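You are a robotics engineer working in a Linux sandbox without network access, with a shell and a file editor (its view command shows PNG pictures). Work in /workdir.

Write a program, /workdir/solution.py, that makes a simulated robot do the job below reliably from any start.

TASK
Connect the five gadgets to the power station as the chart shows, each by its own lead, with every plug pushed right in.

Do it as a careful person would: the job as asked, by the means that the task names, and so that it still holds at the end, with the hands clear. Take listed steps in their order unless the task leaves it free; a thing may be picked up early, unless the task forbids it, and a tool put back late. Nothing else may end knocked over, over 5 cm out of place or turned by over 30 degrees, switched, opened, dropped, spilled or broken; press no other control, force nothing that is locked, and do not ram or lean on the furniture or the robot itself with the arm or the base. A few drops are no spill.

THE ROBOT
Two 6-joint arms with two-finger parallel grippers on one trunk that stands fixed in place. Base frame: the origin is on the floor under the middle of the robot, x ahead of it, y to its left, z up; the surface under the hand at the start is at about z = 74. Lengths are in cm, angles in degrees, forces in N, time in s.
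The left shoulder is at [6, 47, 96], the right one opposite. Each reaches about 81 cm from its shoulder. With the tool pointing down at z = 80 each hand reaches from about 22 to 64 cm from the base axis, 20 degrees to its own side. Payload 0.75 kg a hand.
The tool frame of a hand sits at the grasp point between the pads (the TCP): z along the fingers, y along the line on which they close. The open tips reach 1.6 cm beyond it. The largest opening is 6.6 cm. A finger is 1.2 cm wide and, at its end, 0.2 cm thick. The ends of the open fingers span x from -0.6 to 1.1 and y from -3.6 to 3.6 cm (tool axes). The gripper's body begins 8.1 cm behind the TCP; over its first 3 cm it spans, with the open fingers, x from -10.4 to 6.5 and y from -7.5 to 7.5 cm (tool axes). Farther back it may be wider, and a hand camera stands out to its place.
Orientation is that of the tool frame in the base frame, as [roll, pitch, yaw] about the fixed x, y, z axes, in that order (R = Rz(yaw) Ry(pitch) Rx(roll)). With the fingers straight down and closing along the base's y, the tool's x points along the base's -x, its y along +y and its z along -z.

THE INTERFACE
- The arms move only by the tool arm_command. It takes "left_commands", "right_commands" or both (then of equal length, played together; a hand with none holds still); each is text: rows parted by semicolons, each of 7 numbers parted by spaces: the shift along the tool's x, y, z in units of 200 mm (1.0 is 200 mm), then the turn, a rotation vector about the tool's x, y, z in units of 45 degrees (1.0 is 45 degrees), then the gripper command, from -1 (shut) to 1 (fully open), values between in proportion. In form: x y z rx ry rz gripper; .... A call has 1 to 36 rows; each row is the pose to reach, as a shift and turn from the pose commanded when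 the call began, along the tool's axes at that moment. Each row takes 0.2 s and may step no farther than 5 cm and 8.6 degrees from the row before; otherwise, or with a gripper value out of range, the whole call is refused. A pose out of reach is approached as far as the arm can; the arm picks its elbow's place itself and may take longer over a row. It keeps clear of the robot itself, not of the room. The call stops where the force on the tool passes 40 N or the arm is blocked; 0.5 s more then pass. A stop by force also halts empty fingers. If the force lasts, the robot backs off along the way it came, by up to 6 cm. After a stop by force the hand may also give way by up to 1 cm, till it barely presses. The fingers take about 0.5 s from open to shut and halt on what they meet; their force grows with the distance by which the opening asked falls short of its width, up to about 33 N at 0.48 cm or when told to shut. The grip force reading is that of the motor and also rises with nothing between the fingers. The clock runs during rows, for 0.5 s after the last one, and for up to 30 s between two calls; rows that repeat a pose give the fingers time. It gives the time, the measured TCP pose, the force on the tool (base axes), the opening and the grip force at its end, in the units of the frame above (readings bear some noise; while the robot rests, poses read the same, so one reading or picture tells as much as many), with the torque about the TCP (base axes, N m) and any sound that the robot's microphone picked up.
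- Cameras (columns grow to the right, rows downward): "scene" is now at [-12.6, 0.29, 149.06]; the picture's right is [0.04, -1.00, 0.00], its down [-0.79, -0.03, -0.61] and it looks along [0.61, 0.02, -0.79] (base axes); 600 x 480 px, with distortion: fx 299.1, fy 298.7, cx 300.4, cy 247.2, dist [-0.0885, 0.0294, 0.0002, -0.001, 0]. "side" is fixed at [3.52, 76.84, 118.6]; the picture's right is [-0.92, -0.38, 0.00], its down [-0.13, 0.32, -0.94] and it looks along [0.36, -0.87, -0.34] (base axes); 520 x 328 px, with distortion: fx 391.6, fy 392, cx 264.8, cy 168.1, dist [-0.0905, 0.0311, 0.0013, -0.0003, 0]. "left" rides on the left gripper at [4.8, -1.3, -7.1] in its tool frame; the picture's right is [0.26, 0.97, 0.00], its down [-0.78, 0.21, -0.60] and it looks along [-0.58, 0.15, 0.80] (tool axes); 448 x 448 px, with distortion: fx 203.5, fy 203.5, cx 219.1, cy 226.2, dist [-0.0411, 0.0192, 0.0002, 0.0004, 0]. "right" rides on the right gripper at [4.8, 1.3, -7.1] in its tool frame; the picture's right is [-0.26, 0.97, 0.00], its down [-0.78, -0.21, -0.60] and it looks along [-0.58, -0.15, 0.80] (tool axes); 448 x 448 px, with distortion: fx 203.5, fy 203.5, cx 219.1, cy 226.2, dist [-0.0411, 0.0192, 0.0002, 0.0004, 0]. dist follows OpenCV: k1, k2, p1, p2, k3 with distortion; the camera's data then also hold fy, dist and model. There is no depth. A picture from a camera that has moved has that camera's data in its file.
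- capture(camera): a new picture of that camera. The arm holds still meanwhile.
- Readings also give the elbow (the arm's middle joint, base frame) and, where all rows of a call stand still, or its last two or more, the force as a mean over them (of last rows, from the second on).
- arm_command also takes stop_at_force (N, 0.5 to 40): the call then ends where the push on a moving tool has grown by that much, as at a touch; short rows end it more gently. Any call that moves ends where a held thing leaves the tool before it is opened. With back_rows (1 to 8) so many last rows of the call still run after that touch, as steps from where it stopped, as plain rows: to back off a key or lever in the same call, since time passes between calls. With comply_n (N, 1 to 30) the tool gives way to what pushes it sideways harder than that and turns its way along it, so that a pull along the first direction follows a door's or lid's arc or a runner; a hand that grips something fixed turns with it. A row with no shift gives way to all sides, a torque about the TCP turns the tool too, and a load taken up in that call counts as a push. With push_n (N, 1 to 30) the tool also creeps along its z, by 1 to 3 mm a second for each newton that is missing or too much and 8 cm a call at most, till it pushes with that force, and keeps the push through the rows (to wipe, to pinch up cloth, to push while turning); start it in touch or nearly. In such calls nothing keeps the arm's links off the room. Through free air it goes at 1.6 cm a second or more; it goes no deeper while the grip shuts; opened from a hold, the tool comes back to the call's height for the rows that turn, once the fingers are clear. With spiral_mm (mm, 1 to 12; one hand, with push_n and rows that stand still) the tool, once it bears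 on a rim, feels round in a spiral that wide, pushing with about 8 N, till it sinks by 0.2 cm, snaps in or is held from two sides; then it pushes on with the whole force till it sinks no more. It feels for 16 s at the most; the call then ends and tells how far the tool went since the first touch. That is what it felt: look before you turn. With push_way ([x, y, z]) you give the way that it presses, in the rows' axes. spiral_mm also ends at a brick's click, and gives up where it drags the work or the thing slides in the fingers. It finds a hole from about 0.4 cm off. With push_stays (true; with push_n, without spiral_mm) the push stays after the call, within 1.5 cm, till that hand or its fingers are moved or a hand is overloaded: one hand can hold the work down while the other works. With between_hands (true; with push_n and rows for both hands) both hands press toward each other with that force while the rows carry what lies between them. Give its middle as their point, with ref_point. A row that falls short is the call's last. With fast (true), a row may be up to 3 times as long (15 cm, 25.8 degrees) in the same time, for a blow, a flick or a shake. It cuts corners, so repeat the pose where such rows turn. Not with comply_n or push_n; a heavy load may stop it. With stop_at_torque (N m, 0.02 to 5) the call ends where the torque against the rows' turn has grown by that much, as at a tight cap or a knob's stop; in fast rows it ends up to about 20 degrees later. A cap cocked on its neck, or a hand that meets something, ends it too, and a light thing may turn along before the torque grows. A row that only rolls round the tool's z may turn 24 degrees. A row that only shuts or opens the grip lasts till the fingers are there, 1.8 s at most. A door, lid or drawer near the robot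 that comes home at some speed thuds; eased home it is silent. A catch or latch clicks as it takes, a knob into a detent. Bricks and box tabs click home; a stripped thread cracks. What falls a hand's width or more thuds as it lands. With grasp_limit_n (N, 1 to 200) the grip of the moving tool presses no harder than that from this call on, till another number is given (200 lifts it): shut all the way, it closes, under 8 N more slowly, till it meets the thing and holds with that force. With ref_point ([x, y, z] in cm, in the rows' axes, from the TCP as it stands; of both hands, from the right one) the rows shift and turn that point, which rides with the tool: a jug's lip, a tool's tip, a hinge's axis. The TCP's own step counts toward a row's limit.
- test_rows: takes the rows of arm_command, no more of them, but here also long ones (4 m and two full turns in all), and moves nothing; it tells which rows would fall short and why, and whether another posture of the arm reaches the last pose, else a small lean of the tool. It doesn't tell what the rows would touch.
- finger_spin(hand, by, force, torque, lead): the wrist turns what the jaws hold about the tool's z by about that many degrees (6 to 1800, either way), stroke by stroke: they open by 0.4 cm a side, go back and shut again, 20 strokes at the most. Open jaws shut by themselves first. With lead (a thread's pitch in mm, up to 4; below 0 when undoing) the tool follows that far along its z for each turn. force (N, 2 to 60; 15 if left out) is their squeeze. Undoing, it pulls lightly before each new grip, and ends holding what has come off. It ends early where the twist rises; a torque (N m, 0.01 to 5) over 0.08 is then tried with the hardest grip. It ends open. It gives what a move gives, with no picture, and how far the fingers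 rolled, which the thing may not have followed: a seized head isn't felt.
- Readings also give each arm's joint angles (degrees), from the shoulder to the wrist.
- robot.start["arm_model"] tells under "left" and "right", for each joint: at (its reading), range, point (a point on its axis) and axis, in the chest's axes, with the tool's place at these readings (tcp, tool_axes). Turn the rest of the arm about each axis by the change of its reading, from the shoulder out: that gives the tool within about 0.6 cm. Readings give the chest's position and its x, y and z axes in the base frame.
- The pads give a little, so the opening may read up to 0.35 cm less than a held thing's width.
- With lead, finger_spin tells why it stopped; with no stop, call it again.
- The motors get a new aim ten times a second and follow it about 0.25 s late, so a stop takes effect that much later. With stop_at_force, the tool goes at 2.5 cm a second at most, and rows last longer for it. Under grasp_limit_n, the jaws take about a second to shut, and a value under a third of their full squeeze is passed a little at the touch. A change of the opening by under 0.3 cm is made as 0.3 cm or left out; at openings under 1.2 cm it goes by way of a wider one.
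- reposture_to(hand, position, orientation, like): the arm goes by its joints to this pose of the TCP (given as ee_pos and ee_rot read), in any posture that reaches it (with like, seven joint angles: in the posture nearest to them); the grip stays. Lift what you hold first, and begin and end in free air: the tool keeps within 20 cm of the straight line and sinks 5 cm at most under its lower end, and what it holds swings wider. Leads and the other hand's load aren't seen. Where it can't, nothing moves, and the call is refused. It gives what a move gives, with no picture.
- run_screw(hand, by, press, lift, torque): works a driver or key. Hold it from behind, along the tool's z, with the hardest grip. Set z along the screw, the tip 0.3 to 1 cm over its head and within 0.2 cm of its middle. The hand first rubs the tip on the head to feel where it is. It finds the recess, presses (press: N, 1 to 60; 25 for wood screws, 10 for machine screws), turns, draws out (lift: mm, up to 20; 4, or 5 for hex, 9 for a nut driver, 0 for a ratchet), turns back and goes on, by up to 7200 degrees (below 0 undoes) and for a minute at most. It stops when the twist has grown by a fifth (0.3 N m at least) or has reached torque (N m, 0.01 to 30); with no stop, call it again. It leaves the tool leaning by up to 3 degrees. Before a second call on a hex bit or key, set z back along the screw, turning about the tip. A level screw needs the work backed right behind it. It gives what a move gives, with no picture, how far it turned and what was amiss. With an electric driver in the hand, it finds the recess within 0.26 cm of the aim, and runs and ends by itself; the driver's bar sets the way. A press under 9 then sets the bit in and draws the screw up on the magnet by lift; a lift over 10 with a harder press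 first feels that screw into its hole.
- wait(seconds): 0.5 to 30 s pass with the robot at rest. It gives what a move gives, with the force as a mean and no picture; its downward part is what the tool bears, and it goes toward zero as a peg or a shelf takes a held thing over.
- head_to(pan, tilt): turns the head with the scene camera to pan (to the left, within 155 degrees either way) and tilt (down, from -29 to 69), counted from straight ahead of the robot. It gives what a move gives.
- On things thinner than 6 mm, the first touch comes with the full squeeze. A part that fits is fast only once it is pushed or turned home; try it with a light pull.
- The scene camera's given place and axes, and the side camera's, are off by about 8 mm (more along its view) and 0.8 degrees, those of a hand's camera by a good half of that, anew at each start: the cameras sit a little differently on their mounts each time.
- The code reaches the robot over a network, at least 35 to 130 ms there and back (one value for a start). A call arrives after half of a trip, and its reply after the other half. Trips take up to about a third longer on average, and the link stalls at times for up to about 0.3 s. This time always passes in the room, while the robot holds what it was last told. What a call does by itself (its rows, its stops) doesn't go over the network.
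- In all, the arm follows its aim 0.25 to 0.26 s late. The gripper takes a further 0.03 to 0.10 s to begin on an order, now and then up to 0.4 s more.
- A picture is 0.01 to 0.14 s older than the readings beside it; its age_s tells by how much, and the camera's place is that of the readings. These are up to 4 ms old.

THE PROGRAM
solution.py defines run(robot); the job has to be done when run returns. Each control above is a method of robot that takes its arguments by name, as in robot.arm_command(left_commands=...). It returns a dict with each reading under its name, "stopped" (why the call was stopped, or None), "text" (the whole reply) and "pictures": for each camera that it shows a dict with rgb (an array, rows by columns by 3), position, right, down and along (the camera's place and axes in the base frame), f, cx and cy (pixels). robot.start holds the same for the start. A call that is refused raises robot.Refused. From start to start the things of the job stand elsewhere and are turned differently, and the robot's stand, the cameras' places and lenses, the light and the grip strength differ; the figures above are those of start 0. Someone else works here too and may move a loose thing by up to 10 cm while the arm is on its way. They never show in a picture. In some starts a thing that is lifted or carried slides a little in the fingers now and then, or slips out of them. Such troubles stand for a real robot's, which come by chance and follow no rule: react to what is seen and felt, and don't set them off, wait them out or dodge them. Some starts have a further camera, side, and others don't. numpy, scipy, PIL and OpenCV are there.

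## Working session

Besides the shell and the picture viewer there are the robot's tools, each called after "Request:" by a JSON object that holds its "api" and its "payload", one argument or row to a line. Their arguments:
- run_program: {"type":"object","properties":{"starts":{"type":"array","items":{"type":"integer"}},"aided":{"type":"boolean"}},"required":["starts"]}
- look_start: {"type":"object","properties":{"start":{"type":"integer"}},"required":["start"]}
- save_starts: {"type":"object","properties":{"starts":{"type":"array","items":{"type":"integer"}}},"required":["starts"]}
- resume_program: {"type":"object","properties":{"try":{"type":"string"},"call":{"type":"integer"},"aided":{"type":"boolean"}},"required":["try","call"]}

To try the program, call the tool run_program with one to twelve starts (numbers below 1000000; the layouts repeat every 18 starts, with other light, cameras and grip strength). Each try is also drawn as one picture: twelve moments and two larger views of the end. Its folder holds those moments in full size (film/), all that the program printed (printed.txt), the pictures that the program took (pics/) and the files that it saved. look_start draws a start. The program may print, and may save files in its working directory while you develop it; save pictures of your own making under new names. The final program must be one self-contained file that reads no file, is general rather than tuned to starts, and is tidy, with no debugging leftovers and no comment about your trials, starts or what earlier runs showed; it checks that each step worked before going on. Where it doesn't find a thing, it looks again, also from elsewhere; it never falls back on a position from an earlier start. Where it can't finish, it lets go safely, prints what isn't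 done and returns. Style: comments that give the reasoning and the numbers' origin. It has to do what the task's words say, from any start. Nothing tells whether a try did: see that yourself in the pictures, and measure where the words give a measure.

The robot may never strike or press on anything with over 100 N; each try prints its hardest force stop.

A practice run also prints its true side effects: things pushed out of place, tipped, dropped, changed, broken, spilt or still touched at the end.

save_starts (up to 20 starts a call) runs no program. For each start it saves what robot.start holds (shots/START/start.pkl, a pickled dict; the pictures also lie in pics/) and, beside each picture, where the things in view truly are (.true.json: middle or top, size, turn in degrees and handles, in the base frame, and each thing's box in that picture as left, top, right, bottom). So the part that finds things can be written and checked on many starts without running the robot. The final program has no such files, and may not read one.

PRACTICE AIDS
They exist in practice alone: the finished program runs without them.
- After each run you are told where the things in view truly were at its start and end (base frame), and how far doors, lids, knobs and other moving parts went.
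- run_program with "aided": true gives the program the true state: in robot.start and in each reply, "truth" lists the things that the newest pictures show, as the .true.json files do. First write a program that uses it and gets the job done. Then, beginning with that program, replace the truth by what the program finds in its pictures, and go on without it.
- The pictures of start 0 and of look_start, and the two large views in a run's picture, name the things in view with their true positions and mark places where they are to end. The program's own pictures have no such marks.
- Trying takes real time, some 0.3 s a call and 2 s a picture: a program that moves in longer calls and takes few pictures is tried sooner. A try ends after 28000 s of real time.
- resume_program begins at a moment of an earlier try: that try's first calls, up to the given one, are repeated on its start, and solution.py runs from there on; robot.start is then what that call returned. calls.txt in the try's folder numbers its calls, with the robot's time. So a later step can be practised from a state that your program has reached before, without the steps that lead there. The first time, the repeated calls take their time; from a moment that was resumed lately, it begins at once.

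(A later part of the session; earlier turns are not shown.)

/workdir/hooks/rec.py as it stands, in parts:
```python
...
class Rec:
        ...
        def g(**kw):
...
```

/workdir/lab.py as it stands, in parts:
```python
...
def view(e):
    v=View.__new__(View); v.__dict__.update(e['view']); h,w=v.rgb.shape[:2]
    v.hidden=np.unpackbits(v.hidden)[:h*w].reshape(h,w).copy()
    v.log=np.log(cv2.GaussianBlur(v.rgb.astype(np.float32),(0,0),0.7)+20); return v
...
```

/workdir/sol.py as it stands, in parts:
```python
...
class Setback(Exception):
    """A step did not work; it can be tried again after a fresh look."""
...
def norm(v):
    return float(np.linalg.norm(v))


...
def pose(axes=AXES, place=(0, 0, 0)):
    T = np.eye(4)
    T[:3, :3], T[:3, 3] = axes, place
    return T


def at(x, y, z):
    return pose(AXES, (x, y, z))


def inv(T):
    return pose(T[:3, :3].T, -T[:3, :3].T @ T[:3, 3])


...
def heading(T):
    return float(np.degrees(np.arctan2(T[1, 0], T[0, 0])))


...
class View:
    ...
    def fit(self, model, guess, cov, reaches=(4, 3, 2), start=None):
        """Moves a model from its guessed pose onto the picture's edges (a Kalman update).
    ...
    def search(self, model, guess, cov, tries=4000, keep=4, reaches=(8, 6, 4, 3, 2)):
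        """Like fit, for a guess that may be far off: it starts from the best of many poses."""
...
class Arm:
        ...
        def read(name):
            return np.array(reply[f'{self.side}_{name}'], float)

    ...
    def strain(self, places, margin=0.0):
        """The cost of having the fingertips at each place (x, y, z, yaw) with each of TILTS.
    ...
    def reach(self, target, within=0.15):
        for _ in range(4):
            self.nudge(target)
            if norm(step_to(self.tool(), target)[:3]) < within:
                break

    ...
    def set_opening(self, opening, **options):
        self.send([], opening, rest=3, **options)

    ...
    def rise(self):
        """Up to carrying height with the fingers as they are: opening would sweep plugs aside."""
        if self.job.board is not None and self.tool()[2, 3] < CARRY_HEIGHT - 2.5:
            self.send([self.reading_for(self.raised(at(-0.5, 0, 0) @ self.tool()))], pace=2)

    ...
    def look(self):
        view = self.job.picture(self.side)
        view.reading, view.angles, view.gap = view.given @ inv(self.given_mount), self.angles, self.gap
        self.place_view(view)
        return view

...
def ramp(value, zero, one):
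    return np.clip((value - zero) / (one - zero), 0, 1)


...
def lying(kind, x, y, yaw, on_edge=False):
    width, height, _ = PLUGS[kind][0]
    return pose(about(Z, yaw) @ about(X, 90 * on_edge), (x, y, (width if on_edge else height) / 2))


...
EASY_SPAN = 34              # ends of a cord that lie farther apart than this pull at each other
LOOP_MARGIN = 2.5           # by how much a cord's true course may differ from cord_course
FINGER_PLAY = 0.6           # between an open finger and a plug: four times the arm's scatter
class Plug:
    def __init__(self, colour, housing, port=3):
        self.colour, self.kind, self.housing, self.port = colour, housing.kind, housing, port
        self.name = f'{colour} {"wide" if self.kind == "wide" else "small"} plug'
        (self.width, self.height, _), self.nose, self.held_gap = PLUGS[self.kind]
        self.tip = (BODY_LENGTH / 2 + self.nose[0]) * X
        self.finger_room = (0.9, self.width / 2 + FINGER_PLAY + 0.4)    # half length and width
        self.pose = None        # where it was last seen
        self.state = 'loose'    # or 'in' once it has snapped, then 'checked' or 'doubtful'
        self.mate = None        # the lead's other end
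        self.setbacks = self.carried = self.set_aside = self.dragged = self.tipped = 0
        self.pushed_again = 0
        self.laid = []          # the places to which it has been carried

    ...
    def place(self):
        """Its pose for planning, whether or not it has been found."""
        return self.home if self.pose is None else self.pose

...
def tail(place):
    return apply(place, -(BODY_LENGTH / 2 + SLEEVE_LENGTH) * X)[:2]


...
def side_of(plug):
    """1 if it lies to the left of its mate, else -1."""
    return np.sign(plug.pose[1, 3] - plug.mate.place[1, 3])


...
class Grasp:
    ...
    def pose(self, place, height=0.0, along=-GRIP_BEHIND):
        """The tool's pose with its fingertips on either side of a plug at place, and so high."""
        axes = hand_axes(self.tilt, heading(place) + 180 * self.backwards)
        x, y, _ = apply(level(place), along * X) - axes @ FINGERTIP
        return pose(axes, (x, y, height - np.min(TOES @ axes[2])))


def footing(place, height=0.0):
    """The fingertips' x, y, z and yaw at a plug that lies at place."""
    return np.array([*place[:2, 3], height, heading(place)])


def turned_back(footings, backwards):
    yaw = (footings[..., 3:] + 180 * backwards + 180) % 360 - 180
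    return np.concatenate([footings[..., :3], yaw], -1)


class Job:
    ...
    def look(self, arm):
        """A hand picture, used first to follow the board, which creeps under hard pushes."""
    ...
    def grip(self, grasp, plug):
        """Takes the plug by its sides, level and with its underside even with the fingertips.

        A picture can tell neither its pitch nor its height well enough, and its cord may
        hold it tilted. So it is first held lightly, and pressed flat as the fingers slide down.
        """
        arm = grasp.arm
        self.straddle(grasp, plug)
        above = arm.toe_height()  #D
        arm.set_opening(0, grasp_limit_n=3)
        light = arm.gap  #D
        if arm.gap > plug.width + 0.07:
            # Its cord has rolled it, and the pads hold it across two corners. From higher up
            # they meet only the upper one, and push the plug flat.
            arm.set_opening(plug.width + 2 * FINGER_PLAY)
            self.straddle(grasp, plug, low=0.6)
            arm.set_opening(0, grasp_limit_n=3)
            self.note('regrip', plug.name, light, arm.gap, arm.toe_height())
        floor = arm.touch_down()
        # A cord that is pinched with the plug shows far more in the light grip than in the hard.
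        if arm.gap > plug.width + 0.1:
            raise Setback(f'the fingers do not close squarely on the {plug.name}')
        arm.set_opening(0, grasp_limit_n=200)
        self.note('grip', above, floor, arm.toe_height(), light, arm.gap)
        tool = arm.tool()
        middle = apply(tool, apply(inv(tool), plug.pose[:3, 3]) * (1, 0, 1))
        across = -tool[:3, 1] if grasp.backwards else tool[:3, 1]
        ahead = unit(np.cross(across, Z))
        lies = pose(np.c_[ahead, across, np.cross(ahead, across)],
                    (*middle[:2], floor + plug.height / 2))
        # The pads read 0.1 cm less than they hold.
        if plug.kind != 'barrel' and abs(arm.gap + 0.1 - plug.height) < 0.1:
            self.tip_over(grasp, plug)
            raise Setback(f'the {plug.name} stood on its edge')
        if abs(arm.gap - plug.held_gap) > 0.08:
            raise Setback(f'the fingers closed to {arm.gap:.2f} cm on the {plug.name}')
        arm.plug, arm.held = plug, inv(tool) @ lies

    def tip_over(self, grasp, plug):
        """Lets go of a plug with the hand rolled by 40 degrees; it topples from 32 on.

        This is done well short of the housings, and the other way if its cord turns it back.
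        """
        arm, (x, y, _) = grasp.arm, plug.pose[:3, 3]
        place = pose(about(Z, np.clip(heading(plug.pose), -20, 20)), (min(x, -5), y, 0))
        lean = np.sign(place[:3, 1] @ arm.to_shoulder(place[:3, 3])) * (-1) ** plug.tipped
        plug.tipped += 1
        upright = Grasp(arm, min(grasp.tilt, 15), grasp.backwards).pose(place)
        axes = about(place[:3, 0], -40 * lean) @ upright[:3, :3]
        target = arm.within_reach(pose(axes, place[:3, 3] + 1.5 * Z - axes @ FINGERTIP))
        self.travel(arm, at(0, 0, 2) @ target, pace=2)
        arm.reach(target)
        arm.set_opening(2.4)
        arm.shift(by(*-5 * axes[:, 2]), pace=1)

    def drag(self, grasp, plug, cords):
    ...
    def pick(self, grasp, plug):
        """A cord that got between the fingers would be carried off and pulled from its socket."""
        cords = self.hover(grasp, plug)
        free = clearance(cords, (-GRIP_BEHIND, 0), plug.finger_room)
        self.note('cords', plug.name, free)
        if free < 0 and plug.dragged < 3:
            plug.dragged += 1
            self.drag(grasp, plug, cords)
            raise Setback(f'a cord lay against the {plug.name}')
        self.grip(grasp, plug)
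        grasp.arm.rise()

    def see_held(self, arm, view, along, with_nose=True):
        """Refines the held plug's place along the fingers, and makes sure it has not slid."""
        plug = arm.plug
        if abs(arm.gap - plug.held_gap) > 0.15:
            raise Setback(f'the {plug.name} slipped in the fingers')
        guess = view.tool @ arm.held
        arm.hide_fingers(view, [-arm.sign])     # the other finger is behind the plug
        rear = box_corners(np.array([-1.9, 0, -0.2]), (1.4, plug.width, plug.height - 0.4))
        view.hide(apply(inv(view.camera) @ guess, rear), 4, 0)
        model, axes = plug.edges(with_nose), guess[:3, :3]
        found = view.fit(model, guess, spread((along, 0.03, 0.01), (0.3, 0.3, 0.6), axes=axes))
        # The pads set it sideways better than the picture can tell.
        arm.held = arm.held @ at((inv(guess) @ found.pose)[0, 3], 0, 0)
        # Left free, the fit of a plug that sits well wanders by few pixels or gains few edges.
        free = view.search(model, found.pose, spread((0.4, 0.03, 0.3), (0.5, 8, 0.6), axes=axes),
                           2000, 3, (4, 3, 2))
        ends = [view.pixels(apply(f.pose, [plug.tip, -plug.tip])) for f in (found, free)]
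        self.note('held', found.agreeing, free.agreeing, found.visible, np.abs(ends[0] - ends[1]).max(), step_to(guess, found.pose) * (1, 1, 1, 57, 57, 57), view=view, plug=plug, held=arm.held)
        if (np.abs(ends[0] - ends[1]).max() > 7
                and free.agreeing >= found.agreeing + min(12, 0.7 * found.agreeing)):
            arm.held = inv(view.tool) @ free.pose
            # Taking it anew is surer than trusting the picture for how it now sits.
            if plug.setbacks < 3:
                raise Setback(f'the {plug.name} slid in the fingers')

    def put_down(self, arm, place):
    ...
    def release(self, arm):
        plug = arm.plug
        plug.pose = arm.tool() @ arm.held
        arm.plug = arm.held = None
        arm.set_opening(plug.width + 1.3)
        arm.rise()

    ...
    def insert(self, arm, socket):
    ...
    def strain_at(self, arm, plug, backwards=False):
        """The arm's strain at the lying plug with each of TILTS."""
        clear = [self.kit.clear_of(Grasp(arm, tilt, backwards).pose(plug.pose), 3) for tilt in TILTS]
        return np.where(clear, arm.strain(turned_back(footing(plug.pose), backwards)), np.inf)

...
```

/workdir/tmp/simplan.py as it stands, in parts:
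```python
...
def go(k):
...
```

```bash
cd /workdir && cat src/j_insert.py src/k_plan.py src/l_run.py; sed -n 36,85p src/e_plugs.py
```

```text
    # -- plugging in

    def see_socket(self, view, plug, socket, cov, far_off=False):
        """Improves a socket's pose and its covariance by a hand's picture."""
        self.hide_plugged(view)
        cov = cov + spread((0.025, 0.025, 0.005), 0.15, lever=socket[:3, 3] - view.camera[:3, 3])
        found = (view.search if far_off else view.fit)(plug.socket_edges, socket, cov)
        self.note('socket', found.agreeing, found.visible, step_to(plug.socket, found.pose) * (1, 1, 1, 57, 57, 57), np.sqrt(np.diag(found.cov)[:3]), view=view, plug=plug, socket=found.pose)
        return found if found.share > 0.3 else Fit(socket, cov, 0, found.visible)

    def visit_socket(self, grasp, plug):
        """Holds the open hand over the socket and finds it. Returns the picture too."""
        over = grasp.pose(plug.socket, plug.socket[2, 3] + 3, -3)
        self.travel(grasp.arm, over, opening=FULL_OPENING)
        view = self.look(grasp.arm)
        for shift, yaw in ((0.22, 1), (1.5, 6)):
            cov = self.drift + spread((shift, shift, 0.22), (0.3, 0.3, yaw))
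            found = self.see_socket(view, plug, plug.socket, cov, far_off=True)
            if found.share > 0.45:
                break
        if not found.agreeing:
            raise Setback(f'the {plug.housing.name} is not where it was')
        if norm(step_to(plug.socket, found.pose) * (1, 1, 0, 0, 0, 20)) > 0.6:
            plug.housing.pose = level(found.pose @ inv(plug.socket) @ plug.housing.pose)
            self.note('housing moved', plug.housing.name, plug.housing.pose[:2, 3], heading(plug.housing.pose))
        return view, found.pose

    def feel_socket(self, grasp, plug):
        """The socket's pose, with its height taken from touching the board in front of it.

        Looking down at 45 degrees, the camera can hardly tell lower from farther.
        """
        arm, (_, socket) = grasp.arm, self.visit_socket(grasp, plug)
        spots = [level(socket) @ at(x, y, 0) for y in (0, 1, -1, 2.5, -2.5) for x in (-2.5, -4, -6)]
        spot = spots[np.argmax(np.minimum(self.room(np.array(spots)[:, :2, 3]), 1.6))]
        arm.move(grasp.pose(spot, 5, 0), grasp.pose(spot, 2.5, 0), opening=0.5)
        for height in (1.3, 0.5):
            arm.nudge(grasp.pose(spot, height, 0))
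        height = arm.touch_down() + plug.socket[2, 3]
        self.note('floor', spot[:2, 3] - socket[:2, 3], height - plug.socket[2, 3], height - socket[2, 3])
        # If the two disagree by a cord's thickness, the fingers were on a cord.
        return level(socket, height if height < socket[2, 3] + 0.35 else socket[2, 3])

    @staticmethod
    def facing(arm, socket, short, up=0.0):
        """The tool's pose with the plug's tip so far short of a socket and above its axis."""
        return level(socket, socket[2, 3] + up) @ at(-short - arm.plug.tip[0], 0, 0) @ inv(arm.held)

    def approach(self, arm, socket):
        """Brings the plug up to the socket, looking at both. Returns the socket's pose."""
        plug, height = arm.plug, socket[2, 3]
        arm.move(self.facing(arm, socket, 6.5, 3), self.facing(arm, socket, 5.5, 1.2), pace=1.5)
        cov, fits = spread((0.15, 0.15, 0.03), (0.3, 0.3, 0.7)), []
        for short in (4.2, 2.8, 1.6):
            arm.reach(self.facing(arm, socket, short), 0.3)
            view = arm.look()
            plug.hide_in(view, view.tool @ arm.held)
            fits.append(self.see_socket(view, plug, socket, cov))
            socket, cov = fits[-1].pose, fits[-1].cov
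            self.see_held(arm, view, 0.02, short > 3)
            if len(fits) > 1 and all(f.visible > 15 and not f.agreeing for f in fits[-2:]):
                raise Setback(f'the {plug.housing.name} is not where it was')
        return level(socket, height)

    def line_up(self, arm, socket):
        """Brings the plug's tip to the socket's mouth, always moving forward, so that no joint
        has slack to take up when the push begins."""
        for short in (1.2, 0.9, 0.65, 0.4) + (0.15,) * 6:
            # Steps that go only part of the way sideways average out the motors' scatter.
            arm.nudge(self.facing(arm, socket, short), np.array([1, .7, .7, .7, .7, .7]))
            tip = apply(inv(socket) @ arm.tool() @ arm.held, arm.plug.tip)
            if short < 0.4 and np.all(np.abs(tip[1:]) < 0.08):
                break

    def push(self, arm, socket, hardest=33):
        """Feeds the nose in gently, then presses it home. Returns how far it got."""
        plug, snaps, way = arm.plug, self.snaps, socket[:3, 0]

        def tip():
            return apply(inv(socket) @ arm.tool() @ arm.held, plug.tip)

        def lead(force):
            return arm.give(arm.held[:3, 3], force * way)

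        def follow(command, gone):
            back_in_line = step_to(arm.tool(), self.facing(arm, socket, -tip()[0]))
            return arm.stepped(command, by(*gone * way) + 0.5 * back_in_line)

        depth = tip()[0] + 0.15
        arm.shift(by(*0.25 * way))
        pressing, steady = 0, arm.command
        for force in (2, 4, 6) + (8,) * 12:
            gone, depth = tip()[0] - depth, tip()[0]
            self.note('push', pressing, tip(), step_to(arm.tool(), self.facing(arm, socket, 0))[3:] * 57)
            if (force == pressing and gone < 0.2) or norm(tip()[1:]) > 0.4 or self.snaps > snaps:
                break
            steady = arm.stepped(follow(steady, max(gone, 0)), lead(force - pressing))
            pressing = force
            arm.send([steady], rest=3)
        first = depth
        self.drift = self.drift + spread((0.2, 0.1, 0), (0, 0, 0.2))
        for force in range(15, hardest + 1, 3):
            missed = force > 18 and depth < min(first + 0.06, 0.3)
            if self.snaps > snaps or missed or norm(tip()[1:]) > 0.4 or depth > first + 1.6:
                break
            peak = arm.stepped(steady, lead(force - pressing))
            if not arm.send([peak] * 3 + [steady], pace=4.9, rest=1) and self.snaps == snaps:
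                self.note('stop', force, tip())
                if tip()[0] < first - 0.3:      # after the force stop, the robot has backed off
                    return 'missed'
                arm.send([steady], pace=0.7)
            gone, depth = tip()[0] - depth, tip()[0]
            self.note('push', force, tip(), step_to(arm.tool(), self.facing(arm, socket, 0))[3:] * 57)
            steady = follow(steady, gone)
        arm.send([arm.stepped(steady, -lead(pressing))], rest=2)
        result = 'home' if self.snaps > snaps else 'missed' if missed or depth < 0.3 else 'stuck'
        self.note('result', plug.name, result, view=arm.look(), plug=plug, held=arm.held)
        return result

    def insert(self, arm, socket):
        plug = arm.plug
        self.see_held(arm, arm.look(), 0.2)
        self.travel(arm, self.facing(arm, socket, 6.5, 3), pace=2)
        # A nose that is a little low rides up into the socket; one that is high wedges.
        for aside, up in ((0, -0.06), (0, 0.08), (0, -0.2), (0.14, -0.06), (-0.14, -0.06)):
            socket = self.approach(arm, socket)
            aim = socket @ at(0, aside, up)
            self.line_up(arm, aim)
            self.note('aim', plug.name, aside, up, socket[:3, 3], arm.gap, view=(v := arm.look()), plug=plug, held=arm.held)
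            result = self.push(arm, aim)
            if result == 'stuck':       # in a slack grip, the socket sets the plug straight
                arm.set_opening(0, grasp_limit_n=1)
                arm.set_opening(0, grasp_limit_n=200)
                result = self.push(arm, aim)
            if result == 'home':
                plug.state = 'in'
                return self.release(arm)
            for _ in range(3):
                arm.shift(by(*-0.55 * socket[:3, 0]))
            if result == 'stuck':
                break
        raise Setback(f'the {plug.name} did not go into its socket')

    def inspect(self, plug):
        """Looks at a plug that should be in, and pushes it back if it has worked out a little."""
        grasp = self.easiest([self.strain_inserting(arm, plug) for arm in self.arms])
        arm, (view, socket) = grasp.arm, self.visit_socket(grasp, plug)
        arm.place_view(view)
        home = socket @ at(-BODY_LENGTH / 2, 0, 0)
        play = spread((0.3, 0.03, 0.02), (1, 1, 7), lever=-1.5 * home[:3, 0], axes=home[:3, :3])
        found = view.search(plug.edges(False), home, play, 2000, 4, (4, 3, 2))
        out = -apply(inv(socket) @ found.pose, BODY_LENGTH / 2 * X)[0]
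        self.note('inspect', plug.name, found.agreeing, found.visible, out, heading(inv(home) @ found.pose), view=view, plug=plug, socket=socket)
        # Over two fifths of the edges agree where there is a plug, under one where there is none.
        if found.share < 0.3:
            plug.state, plug.pose = 'loose', None
        elif out < 0.2:         # the picture tells this to about 0.15 cm
            plug.state = 'checked'
        elif plug.pushed_again == 2:
            plug.state = 'doubtful'
        else:
            plug.pushed_again += 1
            self.note('push again', plug.name, out)
            underside = found.pose[2, 3] - plug.height / 2
            arm.move(grasp.pose(found.pose, underside + 2.5), opening=plug.width + 2 * FINGER_PLAY)
            for over in (1.3, 0.5, 0):
                arm.reach(grasp.pose(found.pose, underside + over))
            arm.set_opening(0)
            arm.plug, arm.held = plug, inv(arm.tool()) @ found.pose
            self.push(arm, socket, hardest=15 + 9 * plug.pushed_again)
            self.release(arm)
    # -- choosing arms, places and the order

    def strain_at(self, arm, plug, backwards=False):
        """The arm's strain at the lying plug with each of TILTS."""
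        clear = [self.kit.clear_of(Grasp(arm, tilt, backwards).pose(plug.pose), 3) for tilt in TILTS]
        return np.where(clear, arm.strain(turned_back(footing(plug.pose), backwards)), np.inf)

    def strain_inserting(self, arm, plug):
        """The same at its socket. Under 12 degrees, the hand's body would near the housings."""
        height = plug.home[2, 3] - plug.height / 2
        return np.where(TILTS < 12, np.inf, arm.strain(footing(plug.home, height)))

    def easiest(self, strains):
        side, tilt = np.unravel_index(np.argmin(strains), np.shape(strains))
        return Grasp(self.arms[side], TILTS[tilt])

    def carry(self, plug, wished_y=None, loops=()):
        """Lays the plug on a free place: the nearest outside the loops if any are given, else
        one near wished_y from which an arm can take it to its socket."""
        places = np.array(list(itertools.product(np.arange(-15, 3.1), np.arange(-32, 32.1, 0.5),
                                                 [0], range(-75, 76, 15))), float)
        ahead = np.c_[np.cos(np.radians(places[:, 3])), np.sin(np.radians(places[:, 3]))]
        spines = places[:, None, :2] + SPINE[:, None] * ahead[:, None]
        room = self.room(spines).min(1)
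        for course in loops:
            noses, index = np.unique(np.round(2 * spines[:, -1]) / 2, axis=0, return_inverse=True)
            room = np.minimum(room, outside(course, noses)[index.ravel()] - LOOP_MARGIN)
        way = np.linalg.norm(places[:, :2] - plug.pose[:2, 3], axis=1)
        away = spines[:, 0] - tail(plug.mate.place)
        cost = np.maximum(3 - room, 0) ** 2 + np.maximum(6 - room, 0) / 3       # crowding
        cost += np.abs(places[:, 3]) / 40 + way / (5 if loops else 40)
        cost += np.maximum(np.linalg.norm(away, axis=1) - EASY_SPAN + 4, 0)
        # A cord whose ends change sides curls, and then rolls and swings a plug that is let go.
        # If its other end cannot give way, this is worst with the ends under 9 cm apart.
        apart = away[:, 1] * side_of(plug)
        if plug.mate.state == 'loose':
            cost += np.interp(apart, (0, 4), (3, 0))
        else:
            cost += np.interp(apart, (-12, -9, 5, 9), (8, 11, 11, 0))
        for earlier in plug.laid:       # where it has been laid before, that did not serve
            cost += 3 * ramp(np.linalg.norm(places[:, :2] - earlier, axis=1), 5, 2)
        if wished_y is not None:
            cost += np.abs(places[:, 1] - wished_y) / 5
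        if not loops:
            # Even without a curl, a plug swings up to some 40 degrees away from its mate.
            swung = places * (1, 1, 1, 0.75) + np.outer(np.sign(away[:, 1]), (0, 0, 0, 40))
            taking = [(np.maximum(arm.strain(places, 1.0), arm.strain(swung))
                       + self.strain_inserting(arm, plug)).min(1) for arm in self.arms]
            cost += np.minimum(np.min(taking, 0), 30)
        ways = list(itertools.product(self.arms, (False, True)))
        total = cost[:, None] + [(arm.strain(turned_back(places, back)) + self.strain_at(arm, plug, back)) / 2
                                 + 2 * back for arm, back in ways]
        way, k, tilt = np.unravel_index(np.argmin(total), total.shape)
        if not np.isfinite(total[way, k, tilt]):
            raise Setback(f'the {plug.name} is out of reach')
        (arm, backwards), (x, y, _, yaw) = ways[way], places[k]
        self.note('carry', plug.name, arm.side, TILTS[tilt], places[k], 'room', room[k], 'cost', total[way, k, tilt], 'back' * backwards)
        self.pick(Grasp(arm, TILTS[tilt], backwards), plug)
        self.put_down(arm, pose(about(Z, yaw), (x, y, 0)))
        plug.laid.append((x, y))
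        plug.set_aside += bool(loops)

    def connect(self, plug):
        """Plugs it in, or lays it where the arm that reaches its socket better can take it."""
        inserting = np.array([self.strain_inserting(arm, plug) for arm in self.arms])
        total = inserting + [self.strain_at(arm, plug) for arm in self.arms]
        if total.min() > inserting.min() + 2.5 + 3 * plug.carried:
            plug.carried += 1
            return self.carry(plug)
        grasp = self.easiest(total)
        self.note('direct', plug.name, grasp.arm.side, grasp.tilt, total.min())
        socket = self.feel_socket(grasp, plug)
        self.pick(grasp, plug)
        self.insert(grasp.arm, socket)

    def next_step(self, waiting):
        """Chooses a plug and what to do with it."""
        order = lead_order(waiting)
        first = order[0]
        for plug in (shut_in(first, waiting) + under(loop(first), first, waiting))[:1]:
            if (lead_on(plug) > 0 and span(plug) < EASY_SPAN
                    and not under(cord_course(plug.home, plug.mate.place), plug, waiting)):
                return plug, self.connect
            earlier = order[:[p.colour for p in order].index(plug.colour)]
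            return plug, lambda p: self.carry(p, loops=[loop(q) for q in earlier])
        ends = [p for p in (first, first.mate) if p in waiting]
        plug = min(ends, key=lambda p: (0, span(p)) if lead_on(p) > 0 else (1, lead_on(p)))
        if len(ends) == 2 and span(plug) > EASY_SPAN:     # it would drag its mate along
            beyond = plug.mate.socket[1, 3] + 6 * np.sign(plug.socket[1, 3] - plug.mate.socket[1, 3])
            return plug, lambda p: self.carry(p, beyond)
        return plug, self.connect

    def clear_hands(self):
        """Lays back what a hand still holds, and takes both hands away."""
        for arm in self.arms:
            if arm.plug and arm.plug.state == 'loose' and abs(arm.gap - arm.plug.held_gap) < 0.5:
                with contextlib.suppress(Setback, self.robot.Refused):
                    self.put_down(arm, arm.plug.pose)
            arm.plug = arm.held = None
            with contextlib.suppress(self.robot.Refused):
                if arm.opening == 0:
                    arm.set_opening(3, grasp_limit_n=200)
                arm.park()

    def prepare(self):
        for pan, tilt in HEAD_POSES:
            view = self.overview([(pan, tilt), *HEAD_POSES])
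            chart = read_chart(view)
            self.note('chart', chart and ' '.join(a[0] + b[0] for a, b in chart), view=view)
            if chart:
                break
        else:
            raise Setback('the chart could not be read')
        for arm in self.arms:
            self.calibrate(arm)
        for port, (colour, name) in enumerate(chart, 1):
            gadget = next(g for g in self.kit.gadgets if g.name == name)
            ends = Plug(colour, self.kit.station, port), Plug(colour, gadget)
            ends[0].mate, ends[1].mate = ends[::-1]
            self.plugs += ends

    def work(self):
        """Goes on step by step, each from a fresh look, until every plug is seen to be in."""
        for _ in range(MOST_STEPS):
            self.checkpoint()  #D
            plug = None
            try:
                if not self.plugs:
                    self.prepare()
                waiting = [p for p in self.plugs if p.state == 'loose' and p.setbacks < MOST_SETBACKS]
                unchecked = [p for p in self.plugs if p.state == 'in']
                if not waiting and not unchecked:
                    return
                self.survey()
                if self.pops or not waiting:
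                    for plug in unchecked:
                        self.inspect(plug)
                    self.pops = 0
                    continue
                for plug in waiting:
                    if plug.pose is None:
                        self.find(plug)
                for other in self.plugs:        # any cord that is moved may pull at them
                    other.state = 'loose' if other.state == 'loose' else 'in'
                found = []      # a close look may show that the head took one end for the other
                while (step := self.next_step(waiting))[0] not in found:
                    plug = step[0]
                    self.find(plug)
                    found.append(plug)
                plug, action = step
                action(plug)
            except (Setback, self.robot.Refused) as setback:
                print(f'Setback: {setback}.')
                self.note('Setback', setback)
                if plug:
                    plug.setbacks += 1
                self.clear_hands()


def run(robot):
    job = Job(robot)
    job.work()
    job.clear_hands()
    if not job.plugs:
        print('Not done: no lead is plugged in.')
    remarks = {'loose': 'is not in', 'in': 'could not be checked in', 'doubtful': 'may not be right in'}
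    for plug in job.plugs:
        if plug.state in remarks:
            print(f'Not done: the {plug.name} {remarks[plug.state]} the {plug.housing.name}.')
    if job.plugs and all(plug.state == 'checked' for plug in job.plugs):
        print('All five gadgets are connected.')
        # Black and white differ in brightness alone: against their surroundings, black is
        # about 1.1 darker in log G and white 0.35 brighter. The grey table has their hue.
        grey = np.clip(40 * log[..., 1], 0, 255).astype(np.uint8)
        window = 2 * int(np.clip(2.5 * view.focal[0] / eye[2], 8, 50)) + 1
        grey[~self.free] = np.median(grey[self.free]) if self.free.any() else 0
        self.lighter = log[..., 1] - cv2.medianBlur(grey, window) / 40
        self.wood, self.maps = wood, {}

    def of(self, colour):
        if colour not in self.maps:
            hue = np.array(HUES[colour], np.float32)
            share = self.hue @ hue / (hue @ hue)
            aside = np.linalg.norm(self.hue - np.clip(share, -0.5, 2)[..., None] * hue, axis=-1)
            likeness = ramp(share, 0.2, 0.75)
            if colour == 'black':       # its sides mirror the wood, but are darker than shadows
                likeness = ramp(np.minimum(share, 1) - 0.8 * self.lighter, 0.6, 1.1)
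                likeness *= ramp(self.lighter + 0.2 * ~self.wood, -0.2, -0.45)
            elif colour == 'white':
                likeness *= ramp(self.lighter - 0.45 * ~self.wood, -0.4, -0.2)
                # Where purple blurs into wood, the mixture is grey too.
                likeness *= ramp(cv2.dilate(self.hue[..., 1], np.ones((5, 5))), 0.7, 0.55)
            likeness *= ramp(aside / np.maximum(share, 1), 0.32, 0.16)
            self.maps[colour] = (likeness * self.free).astype(np.float32)
        return self.maps[colour]

    def from_above(self, image, middle, half, per_cm, height=0.5):
        """The image laid onto a level plane, and the place of each of its cells."""
        steps = np.arange(-half, half + 1e-6, 1 / per_cm)
        cells = np.stack(np.meshgrid(middle[0] + steps, middle[1] + steps, [height],
                                     indexing='ij'), -1)[:, :, 0]
        ahead = apply(inv(self.view.camera), cells)[..., 2] > 2
        uv = self.view.pixels(cells)
        return sample(image, uv) * (ahead & self.view.shows(uv)), cells

    def all_but(self, colour):
        return np.max([self.of(other) for other in LEADS if other != colour], 0)


def lying(kind, x, y, yaw, on_edge=False):
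    width, height, _ = PLUGS[kind][0]
    return pose(about(Z, yaw) @ about(X, 90 * on_edge), (x, y, (width if on_edge else height) / 2))


def likeness(colours, colour, kind, T, shifts=np.zeros((1, 3))):
    """How well a plug at T, shifted by each of shifts, matches: colour inside, none outside."""
    view, image = colours.view, colours.of(colour)
    eye = apply(inv(T), view.camera[:3, 3])
    edges = placed(plug_edges(kind, colour, eye, False), T)
    gap = max(0.13, 1.1 * norm(eye) / view.focal[0])        # just over a pixel
    cord = apply(T, np.outer([-1.6, -2.0, -2.4, -2.8], X))
```

```bash
cd /workdir && cat hooks/rec.py hooks/main.py && cat tmp/mkres.py && cat tmp/simplan.py | head -80
```

```text
# ---- development hooks
import pickle, time
np.set_printoptions(precision=2,suppress=True,linewidth=170)
class Rec:
    def __init__(s,robot): s.r=robot; s.start=robot.start; s.truth={}; s.fresh={}; s.n=0; s.t=0; s.Refused=robot.Refused; s.take(robot.start)
    def take(s,o):
        if 'truth' in o: s.fresh={t['name']:t for t in o['truth']}; s.truth.update(s.fresh)
        s.t=o.get('time',s.t)
    def __getattr__(s,k):
        f=getattr(s.r,k)
        def g(**kw):
            o=f(**kw); s.n+=1
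            if k=='capture': s.take(o)
            s.t=o.get('time',s.t)
            if o.get('stopped'): print(f'[{s.n}] STOP',o['stopped'][:400],file=LOGF)
            for l in o['text'].split('\n'):
                if 'heard' in l or 'out of reach' in l: print(f'[{s.n}]',l[:170],file=LOGF)
                if 'heard' in l and 'snap' not in l: print(f'  [{s.n}]',l[:100])
            return o
        return g
VIEWS=[];SEQ=[]
def truth_board(job):
    if 'charging board' not in job.robot.truth: return job.board
    b=job.robot.truth['charging board']; return pose(about(Z,(b['yaw']+180)%180-90),(*b['centre'][:2],74.9))
def truth_in_board(job,name,fresh=True):
    t=(job.robot.fresh if fresh else job.robot.truth).get(name)
    if t is None: return None
    T=inv(truth_board(job))@pose(about(Z,t['yaw']+90),t['centre']); return T,t
def keep(job,view,tag,**kw):
    d=dict(view.__dict__); d.pop('log',None); d['hidden']=np.packbits(d['hidden'])
    VIEWS.append(dict(tag=tag,n=job.robot.n,view=d,truth=dict(job.robot.fresh),tboard=truth_board(job) if job.robot.truth else None,**kw))
def dump(job):
    pickle.dump((VIEWS,[(a.errors,a.mount) for a in job.arms]),open('views.pkl','wb'))
LOGF=open('log.txt','w')
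def note(self,*a,view=None,plug=None,**kw):
    a=[np.round(x,2) if isinstance(x,(float,np.floating)) else x for x in a]
    if view is not None:
        arm=[x for x in self.arms if not x.parked]
        keep(self,view,a[0],plug=plug and plug.name,kind=plug and plug.kind,mount=arm[0].mount if arm else None,side=arm[0].side if arm else None,board=self.board,ppose=plug and plug.pose,seated=[(p.colour,p.kind,p.housing.name,p.port) for p in self.plugs if p.state!='loose'],**kw)
        r=plug and self.robot.truth and truth_in_board(self,plug.name)
        if r and a[0] in('spot','low') and plug.pose is not None: a+=['err',(plug.pose-r[0])[:3,3],round((heading(plug.pose)-heading(r[0])+90)%180-90),r[1]['tilt'],r[1]['foot_top_z']]
        if r and 'held' in kw: T=view.tool@kw['held']; a+=['err',(T-r[0])[:3,3],round(np.degrees(np.arccos(T[2,0]))-r[1]['tilt'],1)]
        if a[0]=='survey':
            a+=[' | '.join(f"{p.name[:2]}{p.kind[0]} {p.pose[0,3]:.0f},{p.pose[1,3]:.0f} {heading(p.pose):.0f}" for p in self.plugs if p.state=='loose' and p.pose is not None)]
            if self.robot.truth: a+=['B',truth_board(self)[:2,3],round(heading(truth_board(self)))]
    print(f'[{self.robot.n}]',*a,file=LOGF,flush=True)
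    if a[0] in ('board moved','housing moved','drag','push again','regrip') or (a[0]=='result' and a[2]!='home'): print(f'[{self.robot.n}]',*a[:3])
    if a[0] in('direct','carry'): SEQ.append(a[1][0]+a[1].split()[1][0]+('' if a[0]=='direct' else '~'))
Job.note=note

CK={}
def state(job):
    g=lambda o,ks:{k:getattr(o,k) for k in ks}
    return dict(job=g(job,('board','drift','head_error','snaps','pops')),arms=[g(a,('errors','mount','given_mount','command','opening','parked','model','chest','shoulder','held'))|{'plug':a.plug and a.plug.name} for a in job.arms],
      housings=[h.pose for h in job.kit.housings],plugs=[{k:v for k,v in p.__dict__.items() if k not in('housing','mate')}|{'housing':p.housing.name} for p in job.plugs])
def checkpoint(job,**kw):
    CK[job.robot.n]=pickle.dumps(state(job)|kw); pickle.dump(CK,open('ck.pkl','wb')); print(f'[{job.robot.n}] CK',kw,file=LOGF,flush=True)
def restore(robot):
    st=pickle.loads(RESUME[1]); robot.start['arm_model']={s:a['model'] for s,a in zip(('left','right'),st['arms'])}
    o=robot.wait(seconds=0.5)
    for k in o:
        if k!='pictures': robot.start[k]=o[k]
    fake=dict(right=(1,0,0),down=(0,1,0),along=(0,0,1),position=(0,0,0)); robot.start['pictures']=dict(left=fake,right=fake)
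    job=Job(Rec(robot)); job.robot.n=RESUME[0]+1; job.__dict__.update(st['job']); H={h.name:h for h in job.kit.housings}
    for h,p in zip(job.kit.housings,st['housings']): h.pose=p
    for d in st['plugs']:
        p=Plug(d['colour'],H[d['housing']],d['port']); p.__dict__.update({k:v for k,v in d.items() if k!='housing'}); job.plugs.append(p); p.state={'home':'in'}.get(p.state,p.state)
    for p in job.plugs: p.mate=[q for q in job.plugs if q.colour==p.colour and q is not p][0]
    for a,d in zip(job.arms,st['arms']):
        a.__dict__.update(d); a.plug=([p for p in job.plugs if p.name==d['plug']] or [None])[0]
    return job,st
Job.checkpoint=checkpoint
RESUME=None

def run(robot):
    t0=time.time()
    job=restore(robot)[0] if RESUME else Job(Rec(robot))
    try:
        job.work()
        job.clear_hands()
    finally:
        dump(job); print(*SEQ); print('real',round(time.time()-t0),'sim',job.robot.t,'calls',job.robot.n,'home',sum(p.state=='checked' for p in job.plugs))
# usage: mkres.py RUN CALL hook...   builds solution.py that resumes from a checkpoint
import sys,pickle,glob,subprocess
run,n=sys.argv[1],int(sys.argv[2])
ck=pickle.load(open(glob.glob(f'/workdir/runs/{run}*/ck.pkl')[0],'rb'))
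subprocess.run(['python3','/workdir/build.py']+sys.argv[3:])
open('/workdir/solution.py','a').write(f'\nRESUME=({n},{ck[n]!r})\n')
# dry run of the planner on ideal states
from lab import *
class R: pass
def go(k):
    st=pickle.load(open(f'shots/{k}/start.pkl','rb')); r=R(); r.start=st; job=Job(r)
    import json; t=json.load(open(glob.glob(f'shots/{k}/pics/*scene*.true.json')[0])); t=t if isinstance(t,list) else t['things']
    b=[x for x in t if x['name']=='purple wide plug'][0]; job.board=pose(about(Z,(b['yaw']+180)%180-90),(*np.subtract(b['centre'][:2],(.93,2.9)),74.9))
    H={h.name:h for h in job.kit.housings}
    for p,(c,g) in enumerate([('red','fan'),('yellow','speaker'),('black','night light'),('white','clock'),('purple','battery')]):
        a,b_=Plug(c,H['station'],p+1),Plug(c,H[g]); a.mate,b_.mate=b_,a; job.plugs+=[a,b_]
    for p in job.plugs: p.pose=at(0.93,[y for c,kd,y in HOME if c==p.colour and kd==p.kind][0],0.4)
    out=[]; cur={}
    def pick(g,plug): cur.update(p=plug,s=f'{plug.name[0]}{plug.name.split()[1][0]}{g.arm.side[0].upper()}{g.tilt}'+'b'*g.backwards)
    def put(arm,place):
        p=cur['p']; d=place[1,3]-p.mate.pose[1,3]; out.append(cur['s']+f'>{place[0,3]:.0f},{place[1,3]:.0f},{heading(place):.0f}')
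        p.pose=pose(about(Z,0.75*heading(place)+35*np.sign(d)*(abs(d)>4)),place[:3,3])
    job.feel_socket=lambda *a: None
    def ins(arm,s): p=cur['p']; p.pose=p.home; p.state='in'; out.append(cur['s'])
    job.pick,job.put_down,job.insert=pick,put,ins
    for _ in range(20):
        w=[p for p in job.plugs if p.state!='in']
        if not w: break
        pts=np.vstack([np.vstack([cord_course(p.pose,p.mate.pose),apply(p.pose,np.outer(SPINE,X))[:,:2]]) for p in job.plugs])
        from scipy.spatial import cKDTree; tr=cKDTree(pts); job.room=lambda P: tr.query(P)[0]-0.4
        plug,act=job.next_step(w); act(plug)
    print(k,job.board[:2,3].round(0),*out)
for k in sys.argv[1:]: go(int(k))
```

```bash
cd /workdir && python3 - <<'EOF'
import re
def sub(f,a,b):
    s=open('src/'+f).read(); assert s.count(a)==1,(f,a,s.count(a)); open('src/'+f,'w').write(s.replace(a,b))

# ---- plug
sub('f_plug.py',"""LOOP_MARGIN = 2.5 ""","""WIDE_LOOP = 15              # a narrower loop of cord rolls a flat plug onto its edge (see loop_width)
LOOP_MARGIN = 2.5 """)
sub('f_plug.py',"""        self.pushed_again = 0
""","""        self.pushed_again = self.askew = 0
        self.side = None        # see side_of
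        self.wound_up = False   # its cord has to be spread out before it will lie flat
""")
sub('f_plug.py','''    """1 if it lies to the left of its mate, else -1."""
    return np.sign(plug.pose[1, 3] - plug.mate.place[1, 3])
''','''    """1 if it lay to the left of its mate before either was moved, else -1."""
    return plug.side or (1 if plug.pose[1, 3] > plug.mate.place[1, 3] else -1)


def winding(plug):
    """Its heading, counted the way it has swung, which is away from its mate."""
    return side_of(plug) * ((side_of(plug) * heading(plug.pose) + 120) % 360 - 120)


def loop_width(plug, footings):
    """How far its mate's tail is from its axis if it lies so; below 0 the cord crosses itself."""
    (dx, dy), yaw = (footings[..., :2] - tail(plug.mate.place)).T, np.radians(footings[..., 3])
    return (dy * np.cos(yaw) - dx * np.sin(yaw)) * side_of(plug)
''')

# ---- job
sub('g_job.py','''def turned_back(footings, backwards):
    yaw = (footings[..., 3:] + 180 * backwards + 180) % 360 - 180
    return np.concatenate([footings[..., :3], yaw], -1)
''','''def hand_turn(plug, backwards):
    """What a grasp adds to the plug's footings. It is the same at both ends of a carry, or the
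    hand would turn the plug the long way round and curl its cord."""
    return np.array([0, 0, 0, -180 * backwards * np.sign(winding(plug))])
''')

# ---- grip
sub('i_grip.py','''        hold it tilted. So it is first held lightly, and pressed flat as the fingers slide down.
        """''','''        hold it tilted. So it is first held lightly, and pressed flat as the fingers slide down.
        Returns how it sits in the fingers: 'flat', 'askew' or 'on edge'.
        """''')
sub('i_grip.py','''        # A cord that is pinched with the plug shows far more in the light grip than in the hard.
        if arm.gap > plug.width + 0.1:
            raise Setback(f'the fingers do not close squarely on the {plug.name}')
''','''        # A cord that is pinched with the plug shows far more in the light grip than in the hard.
        excess = arm.gap - plug.width
        if excess > 0.25:
            raise Setback(f'the fingers close on more than the {plug.name}')
''')
sub('i_grip.py','''        # The pads read 0.1 cm less than they hold.
        if plug.kind != 'barrel' and abs(arm.gap + 0.1 - plug.height) < 0.1:
            self.tip_over(grasp, plug)
            raise Setback(f'the {plug.name} stood on its edge')
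        if abs(arm.gap - plug.held_gap) > 0.08:
            raise Setback(f'the fingers closed to {arm.gap:.2f} cm on the {plug.name}')
        arm.plug, arm.held = plug, inv(tool) @ lies
''','''        # The pads read 0.1 cm less than they hold.
        if not plug.height - 0.2 < arm.gap < plug.width + 0.1:
            raise Setback(f'the fingers closed to {arm.gap:.2f} cm on the {plug.name}')
        arm.plug, arm.held = plug, inv(tool) @ lies
        plug.side, plug.mate.side = side_of(plug), -side_of(plug)
        if abs(arm.gap - plug.held_gap) < 0.08 and excess < 0.1:
            return 'flat'
        return 'on edge' if plug.kind != 'barrel' and arm.gap < plug.height + 0.05 else 'askew'
''')
sub('i_grip.py','''        arm.reach(target)
        arm.set_opening(2.4)
''','''        arm.reach(target)
        plug.pose, arm.plug, arm.held = lying(plug.kind, *place[:2, 3], heading(place)), None, None
        arm.set_opening(2.4)
''')
sub('i_grip.py','''        self.grip(grasp, plug)
        grasp.arm.rise()
''','''        return self.grip(grasp, plug)
''')
sub('i_grip.py','''        arm.held = arm.held @ at((inv(guess) @ found.pose)[0, 3], 0, 0)
''','''        arm.held = arm.held @ at(np.clip((inv(guess) @ found.pose)[0, 3], -0.2, 0.2), 0, 0)
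''')
sub('i_grip.py','''        if (np.abs(ends[0] - ends[1]).max() > 7
                and free.agreeing >= found.agreeing + min(12, 0.7 * found.agreeing)):
            arm.held = inv(view.tool) @ free.pose
            # Taking it anew is surer than trusting the picture for how it now sits.
            if plug.setbacks < 3:
                raise Setback(f'the {plug.name} slid in the fingers')
''','''        slid = np.abs(ends[0] - ends[1]).max() > 7 and free.agreeing >= found.agreeing + 12
        # It is then taken anew. Should the picture keep objecting, every third grip is trusted.
        if slid and plug.setbacks % 3 < 2:
            raise Setback(f'the {plug.name} seems to have slid in the fingers')
''')

# ---- insert
sub('j_insert.py','''        found = (view.search if far_off else view.fit)(plug.socket_edges, socket, cov)
''','''        found = view.fit(plug.socket_edges, socket, cov)
        if far_off or found.share < 0.5:
            found = max(found, view.search(plug.socket_edges, socket, cov), key=lambda f: f.agreeing)
''')
sub('j_insert.py','''        plug = arm.plug
        self.see_held(arm, arm.look(), 0.2)
''','''        plug = arm.plug
        arm.rise()
        self.see_held(arm, arm.look(), 0.2)
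''')

# ---- plan
sub('k_plan.py','''        return np.where(clear, arm.strain(turned_back(footing(plug.pose), backwards)), np.inf)
''','''        there = np.r_[plug.pose[:2, 3], 0, winding(plug)] + hand_turn(plug, backwards)
        return np.where(clear, arm.strain(there), np.inf)
''')
sub('k_plan.py','''        away = spines[:, 0] - tail(plug.mate.place)
''','''        apart = np.linalg.norm(spines[:, 0] - tail(plug.mate.place), axis=1)
''')
sub('k_plan.py','''        cost += np.maximum(np.linalg.norm(away, axis=1) - EASY_SPAN + 4, 0)
        # A cord whose ends change sides curls, and then rolls and swings a plug that is let go.
        # If its other end cannot give way, this is worst with the ends under 9 cm apart.
        apart = away[:, 1] * side_of(plug)
        if plug.mate.state == 'loose':
            cost += np.interp(apart, (0, 4), (3, 0))
        else:
            cost += np.interp(apart, (-12, -9, 5, 9), (8, 11, 11, 0))
''','''        cost += np.maximum(apart - EASY_SPAN + 4, 0)
        # A cord in a narrow or crossed loop rolls and swings a plug that is let go, most of all
        # if its other end cannot give way. The square barrel plugs mind this less.
        if plug.mate.state == 'loose':
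            cost += 3 * ramp(loop_width(plug, places), 4, 0)
        else:
            wide = 9 if plug.kind == 'barrel' else WIDE_LOOP
            cost += 11 * ramp(loop_width(plug, places), wide + 1, wide - 4)
''')
sub('k_plan.py','''np.outer(np.sign(away[:, 1]), (0, 0, 0, 40))''','''(0, 0, 0, 40 * side_of(plug))''')
sub('k_plan.py','''        total = cost[:, None] + [(arm.strain(turned_back(places, back)) + self.strain_at(arm, plug, back)) / 2
                                 + 2 * back for arm, back in ways]
''','''        strains = [arm.strain(places + hand_turn(plug, back)) + self.strain_at(arm, plug, back) + 4 * back
                   for arm, back in ways]
        total = cost[:, None] + np.array(strains) / 2
''')
sub('k_plan.py','''        plug.set_aside += bool(loops)
''','''        plug.set_aside += bool(loops)
        plug.wound_up = False
''')
sub('k_plan.py','''        if total.min() > inserting.min() + 2.5 + 3 * plug.carried:''','''        if plug.wound_up or total.min() > inserting.min() + 2.5 + 3 * plug.carried:''')
sub('k_plan.py','''        self.pick(grasp, plug)
        self.insert(grasp.arm, socket)
''','''        sits = self.pick(grasp, plug)
        if sits == 'flat':
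            return self.insert(grasp.arm, socket)
        # Spreading the cord and tipping the plug take turns, in case one of them does not help.
        plug.askew += 1
        plug.wound_up = plug.askew % 2 and loop_width(plug, footing(plug.pose)) < WIDE_LOOP
        if sits == 'on edge' and not plug.wound_up:
            self.tip_over(grasp, plug)
        else:
            self.release(grasp.arm)
        raise Setback(f'the {plug.name} lay {sits}')
''')
sub('k_plan.py',"""and abs(arm.gap - arm.plug.held_gap) < 0.5:""","""and arm.gap > arm.plug.height - 0.2:""")
EOF
python3 build.py && python3 tmp/names.py sol.py; ls shots | head -30; ./py tmp/simplan.py 0 1 2 3 4 5 6 11 12 15
```

```text
unused local first in corner_arcs
unused local dy in edges
unused local side in plug_edges
unused local view in spot_plugs
unused local loop in outside
unused local cleared in lead_order
unused local paper in names
unused local z in names
unused local v in insert
unused local swung in carry
unused globals {'run'}
attrs never read set()
self.* never set {'checkpoint'}
long lines [835, 1769]
0
1
10
11
12
13
14
15
16
17
2
3
4
5
6
7
8
9Traceback (most recent call last):
  File "/workdir/tmp/simplan.py", line 27, in <module>
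    for k in sys.argv[1:]: go(int(k))
                           ~~^^^^^^^^
  File "/workdir/tmp/simplan.py", line 25, in go
    plug,act=job.next_step(w); act(plug)
                               ~~~^^^^^^
  File "/workdir/sol.py", line 1802, in connect
    self.release(grasp.arm)
    ~~~~~~~~~~~~^^^^^^^^^^^
  File "/workdir/sol.py", line 1539, in release
    plug.pose = arm.tool() @ arm.held
                ~~~~~~~~~~~^~~~~~~~~~
ValueError: matmul: Input operand 1 does not have enough dimensions (has 0, gufunc core with signature (n?,k),(k,m?)->(n?,m?) requires 1)
```

```bash
cd /workdir && python3 - <<'EOF'
s=open('tmp/simplan.py').read()
s=s.replace("+'b'*g.backwards)\n","+'b'*g.backwards); plug.side,plug.mate.side=side_of(plug),-side_of(plug); return 'flat'\n")
s=s.replace("35*np.sign(d)*(abs(d)>4)","35*side_of(p)")
open('tmp/simplan.py','w').write(s)
EOF
./py tmp/simplan.py 0 1 2 3 4 5 6 7 8 9 10 11 12 13 14 15 16 17
```

```text
0 [38. -2.] bsL15>-2,14,0 psR15>-8,-20,0 pwL15>-11,6,-75 rsR15 rwR15>0,4,0 rwL15 bsL15>1,-0,0 bwL15 bsR15 ywL15 ysL15 wwR15 wsR15>-10,-8,-75 wsL15 pwR12 psR15
1 [44.  4.] bsL15>-11,8,0 psL15>-14,-6,0 pwL37 rsR23 rwR15>-9,1,15 rwL15 bsL15>-15,-2,0 bwL15 bsR15 ywL15 ysL15 wwR15>-11,-2,0 wwL24 wsR15>-15,-12,-30 wsL15 psR15
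2 [38. -7.] bsL15>-2,14,0 psR15>-8,-20,0 pwR15>-11,6,-75 rsR15 rwR15>-2,8,0 rwL15 bsL26>3,-0,-30 bwL15>-7,10,0 bwR15 bsR15 ywL18 ysL15 wwR15 wsR15>-11,-5,-75 wsL17 pwR12 psR15
3 [43.  3.] bsL15>-11,8,0 psL15>-13,-6,0 pwL15>-1,-4,-15 pwR25 rsR15 rwR15>-6,2,15 rwL15 bsL15>-13,-0,0 bwL15 bsR15 ywL15 ysL15 wwR15>-11,-2,0 wwL23 wsR15>-13,-10,-30 wsL15 psR15
4 [43. -2.] bsL15>-11,8,0 psR15>-13,-6,0 pwR19 rsR15 rwR15>-4,4,0 rwL15 bsL15>-12,-0,0 bwL27 bsR15 ywL15 ysL15 wwR21 wsR8>-14,4,-75 wsL15 psR15
5 [44. -6.] bsL15>-11,8,0 psR15>-14,-6,0 pwR15 rsR15 rwR15>-13,4,0 rwL18 bsL15>-14,1,0 bwL15>-11,8,0 bwR26 bsR15 ywL30 ysL15 wwR15 wsR15>-15,4,-75 wsL15 psR15
6 [43.  3.] bsL15>-11,8,0 psL15>-14,-6,0 pwL37 rsR16 rwR15>-7,1,15 rwL15 bsL15>-13,-2,0 bwL15 bsR15 ywL15 ysL15 wwR15>-11,-2,0 wwL23 wsR15>-13,-11,-30 wsL15 psR15
7 [38.  4.] bsL15>-2,14,0 psR15>-9,-20,0 pwL0>-13,4,0 rsR15 rwR15>-3,0,15 rwL15 bsL15>-8,-9,0 bwL15 bsR15 ywL15 ysL15 wwR15>-10,-10,-45 wwL15 wsR15>-11,-5,-75 wsL15 pwR6>3,-4,0 pwR16 psR15
8 [39. -1.] bsL15>-10,8,0 psR15>-9,-20,0 pwL3>-13,4,0 rsR15 rwR15>0,4,0 rwL15 bsL15>0,-2,0 bwL15 bsR15 ywL15 ysL15 wwR15 wsR15>-11,-5,-75 wsL15 pwR5>3,-4,0 pwR15 psR15
9 [39. -6.] bsL15>-10,8,0 psR15>-9,-20,0 pwR5>-13,4,0 rsR15 rwR15>0,8,0 rwL15 bsR15>3,-0,0 bwL15>-7,10,0 bwR15 bsR15 ywL18 ysL15 wwR15 wsR15>-11,-5,-75 wsL16 pwR12 psR15
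10 [39. -0.] bsL15>-10,8,0 psR15>-9,-20,0 pwL1>-13,4,0 rsR15 rwR15>-1,3,0 rwL15 bsL15>0,-2,0 bwL15 bsR15 ywL15 ysL15 wwR17 wsR15>-11,-5,-75 wsL15 pwR5>3,-4,0 pwR15 psR15
11 [38. -7.] bsL15>-2,14,0 psR15>-8,-20,0 pwR15>-11,6,-75 rsR15 rwR15>-2,8,0 rwL15 bsL26>3,-0,-30 bwL15>-7,10,0 bwR15 bsR15 ywL18 ysL15 wwR15 wsR15>-11,-5,-75 wsL17 pwR12 psR15
12 [44. -7.] bsL15>-11,8,0 psR15>-14,-6,0 pwR15 rsR15 rwR15>-6,11,0 rwL23 bsR15>-14,1,0 bwL15>-11,8,0 bwR20 bsR15 ywL37 ysL15 wwR15 wsR15>-14,4,-75 wsL16 psR15
13 [43.  3.] bsL15>-11,8,0 psL15>-13,-6,0 pwL15>-1,-4,-15 pwR25 rsR15 rwR15>-6,2,15 rwL15 bsL15>-13,-0,0 bwL15 bsR15 ywL15 ysL15 wwR15>-11,-2,0 wwL23 wsR15>-13,-10,-30 wsL15 psR15
14 [39. -2.] bsL15>-10,8,0 psR15>-9,-20,0 pwL7>-13,4,0 rsR15 rwR15>0,4,0 rwL15 bsL15>0,-0,0 bwL18 bsR15 ywL15 ysL15 wwR15 wsR15>-11,-5,-75 wsL15 pwR8>3,-4,0 pwR15 psR15
15 [43. -7.] bsL15>-11,8,0 psR15>-13,-6,0 pwR15 rsR15 rwR15>-4,10,0 rwL19 bsR15>2,0,0 bwL15>-8,10,0 bwR18 bsR15 ywL32 ysL15 wwR15 wsR15>-14,4,-75 wsL15 psR15
16 [43. -0.] bsL15>-11,8,0 psR15>-14,-6,0 pwR26 rsR15 rwR15>-13,1,15 rwL15 bsL15>-13,0,0 bwL24 bsR15 ywL15 ysL15 wwR28 wsR4>-14,4,-75 wsL15 psR15
17 [43. -2.] bsL15>-11,8,0 psR15>-13,-6,0 pwR19 rsR15 rwR15>-4,4,0 rwL15 bsL15>-12,-0,0 bwL27 bsR15 ywL15 ysL15 wwR21 wsR8>-14,4,-75 wsL15 psR15
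```

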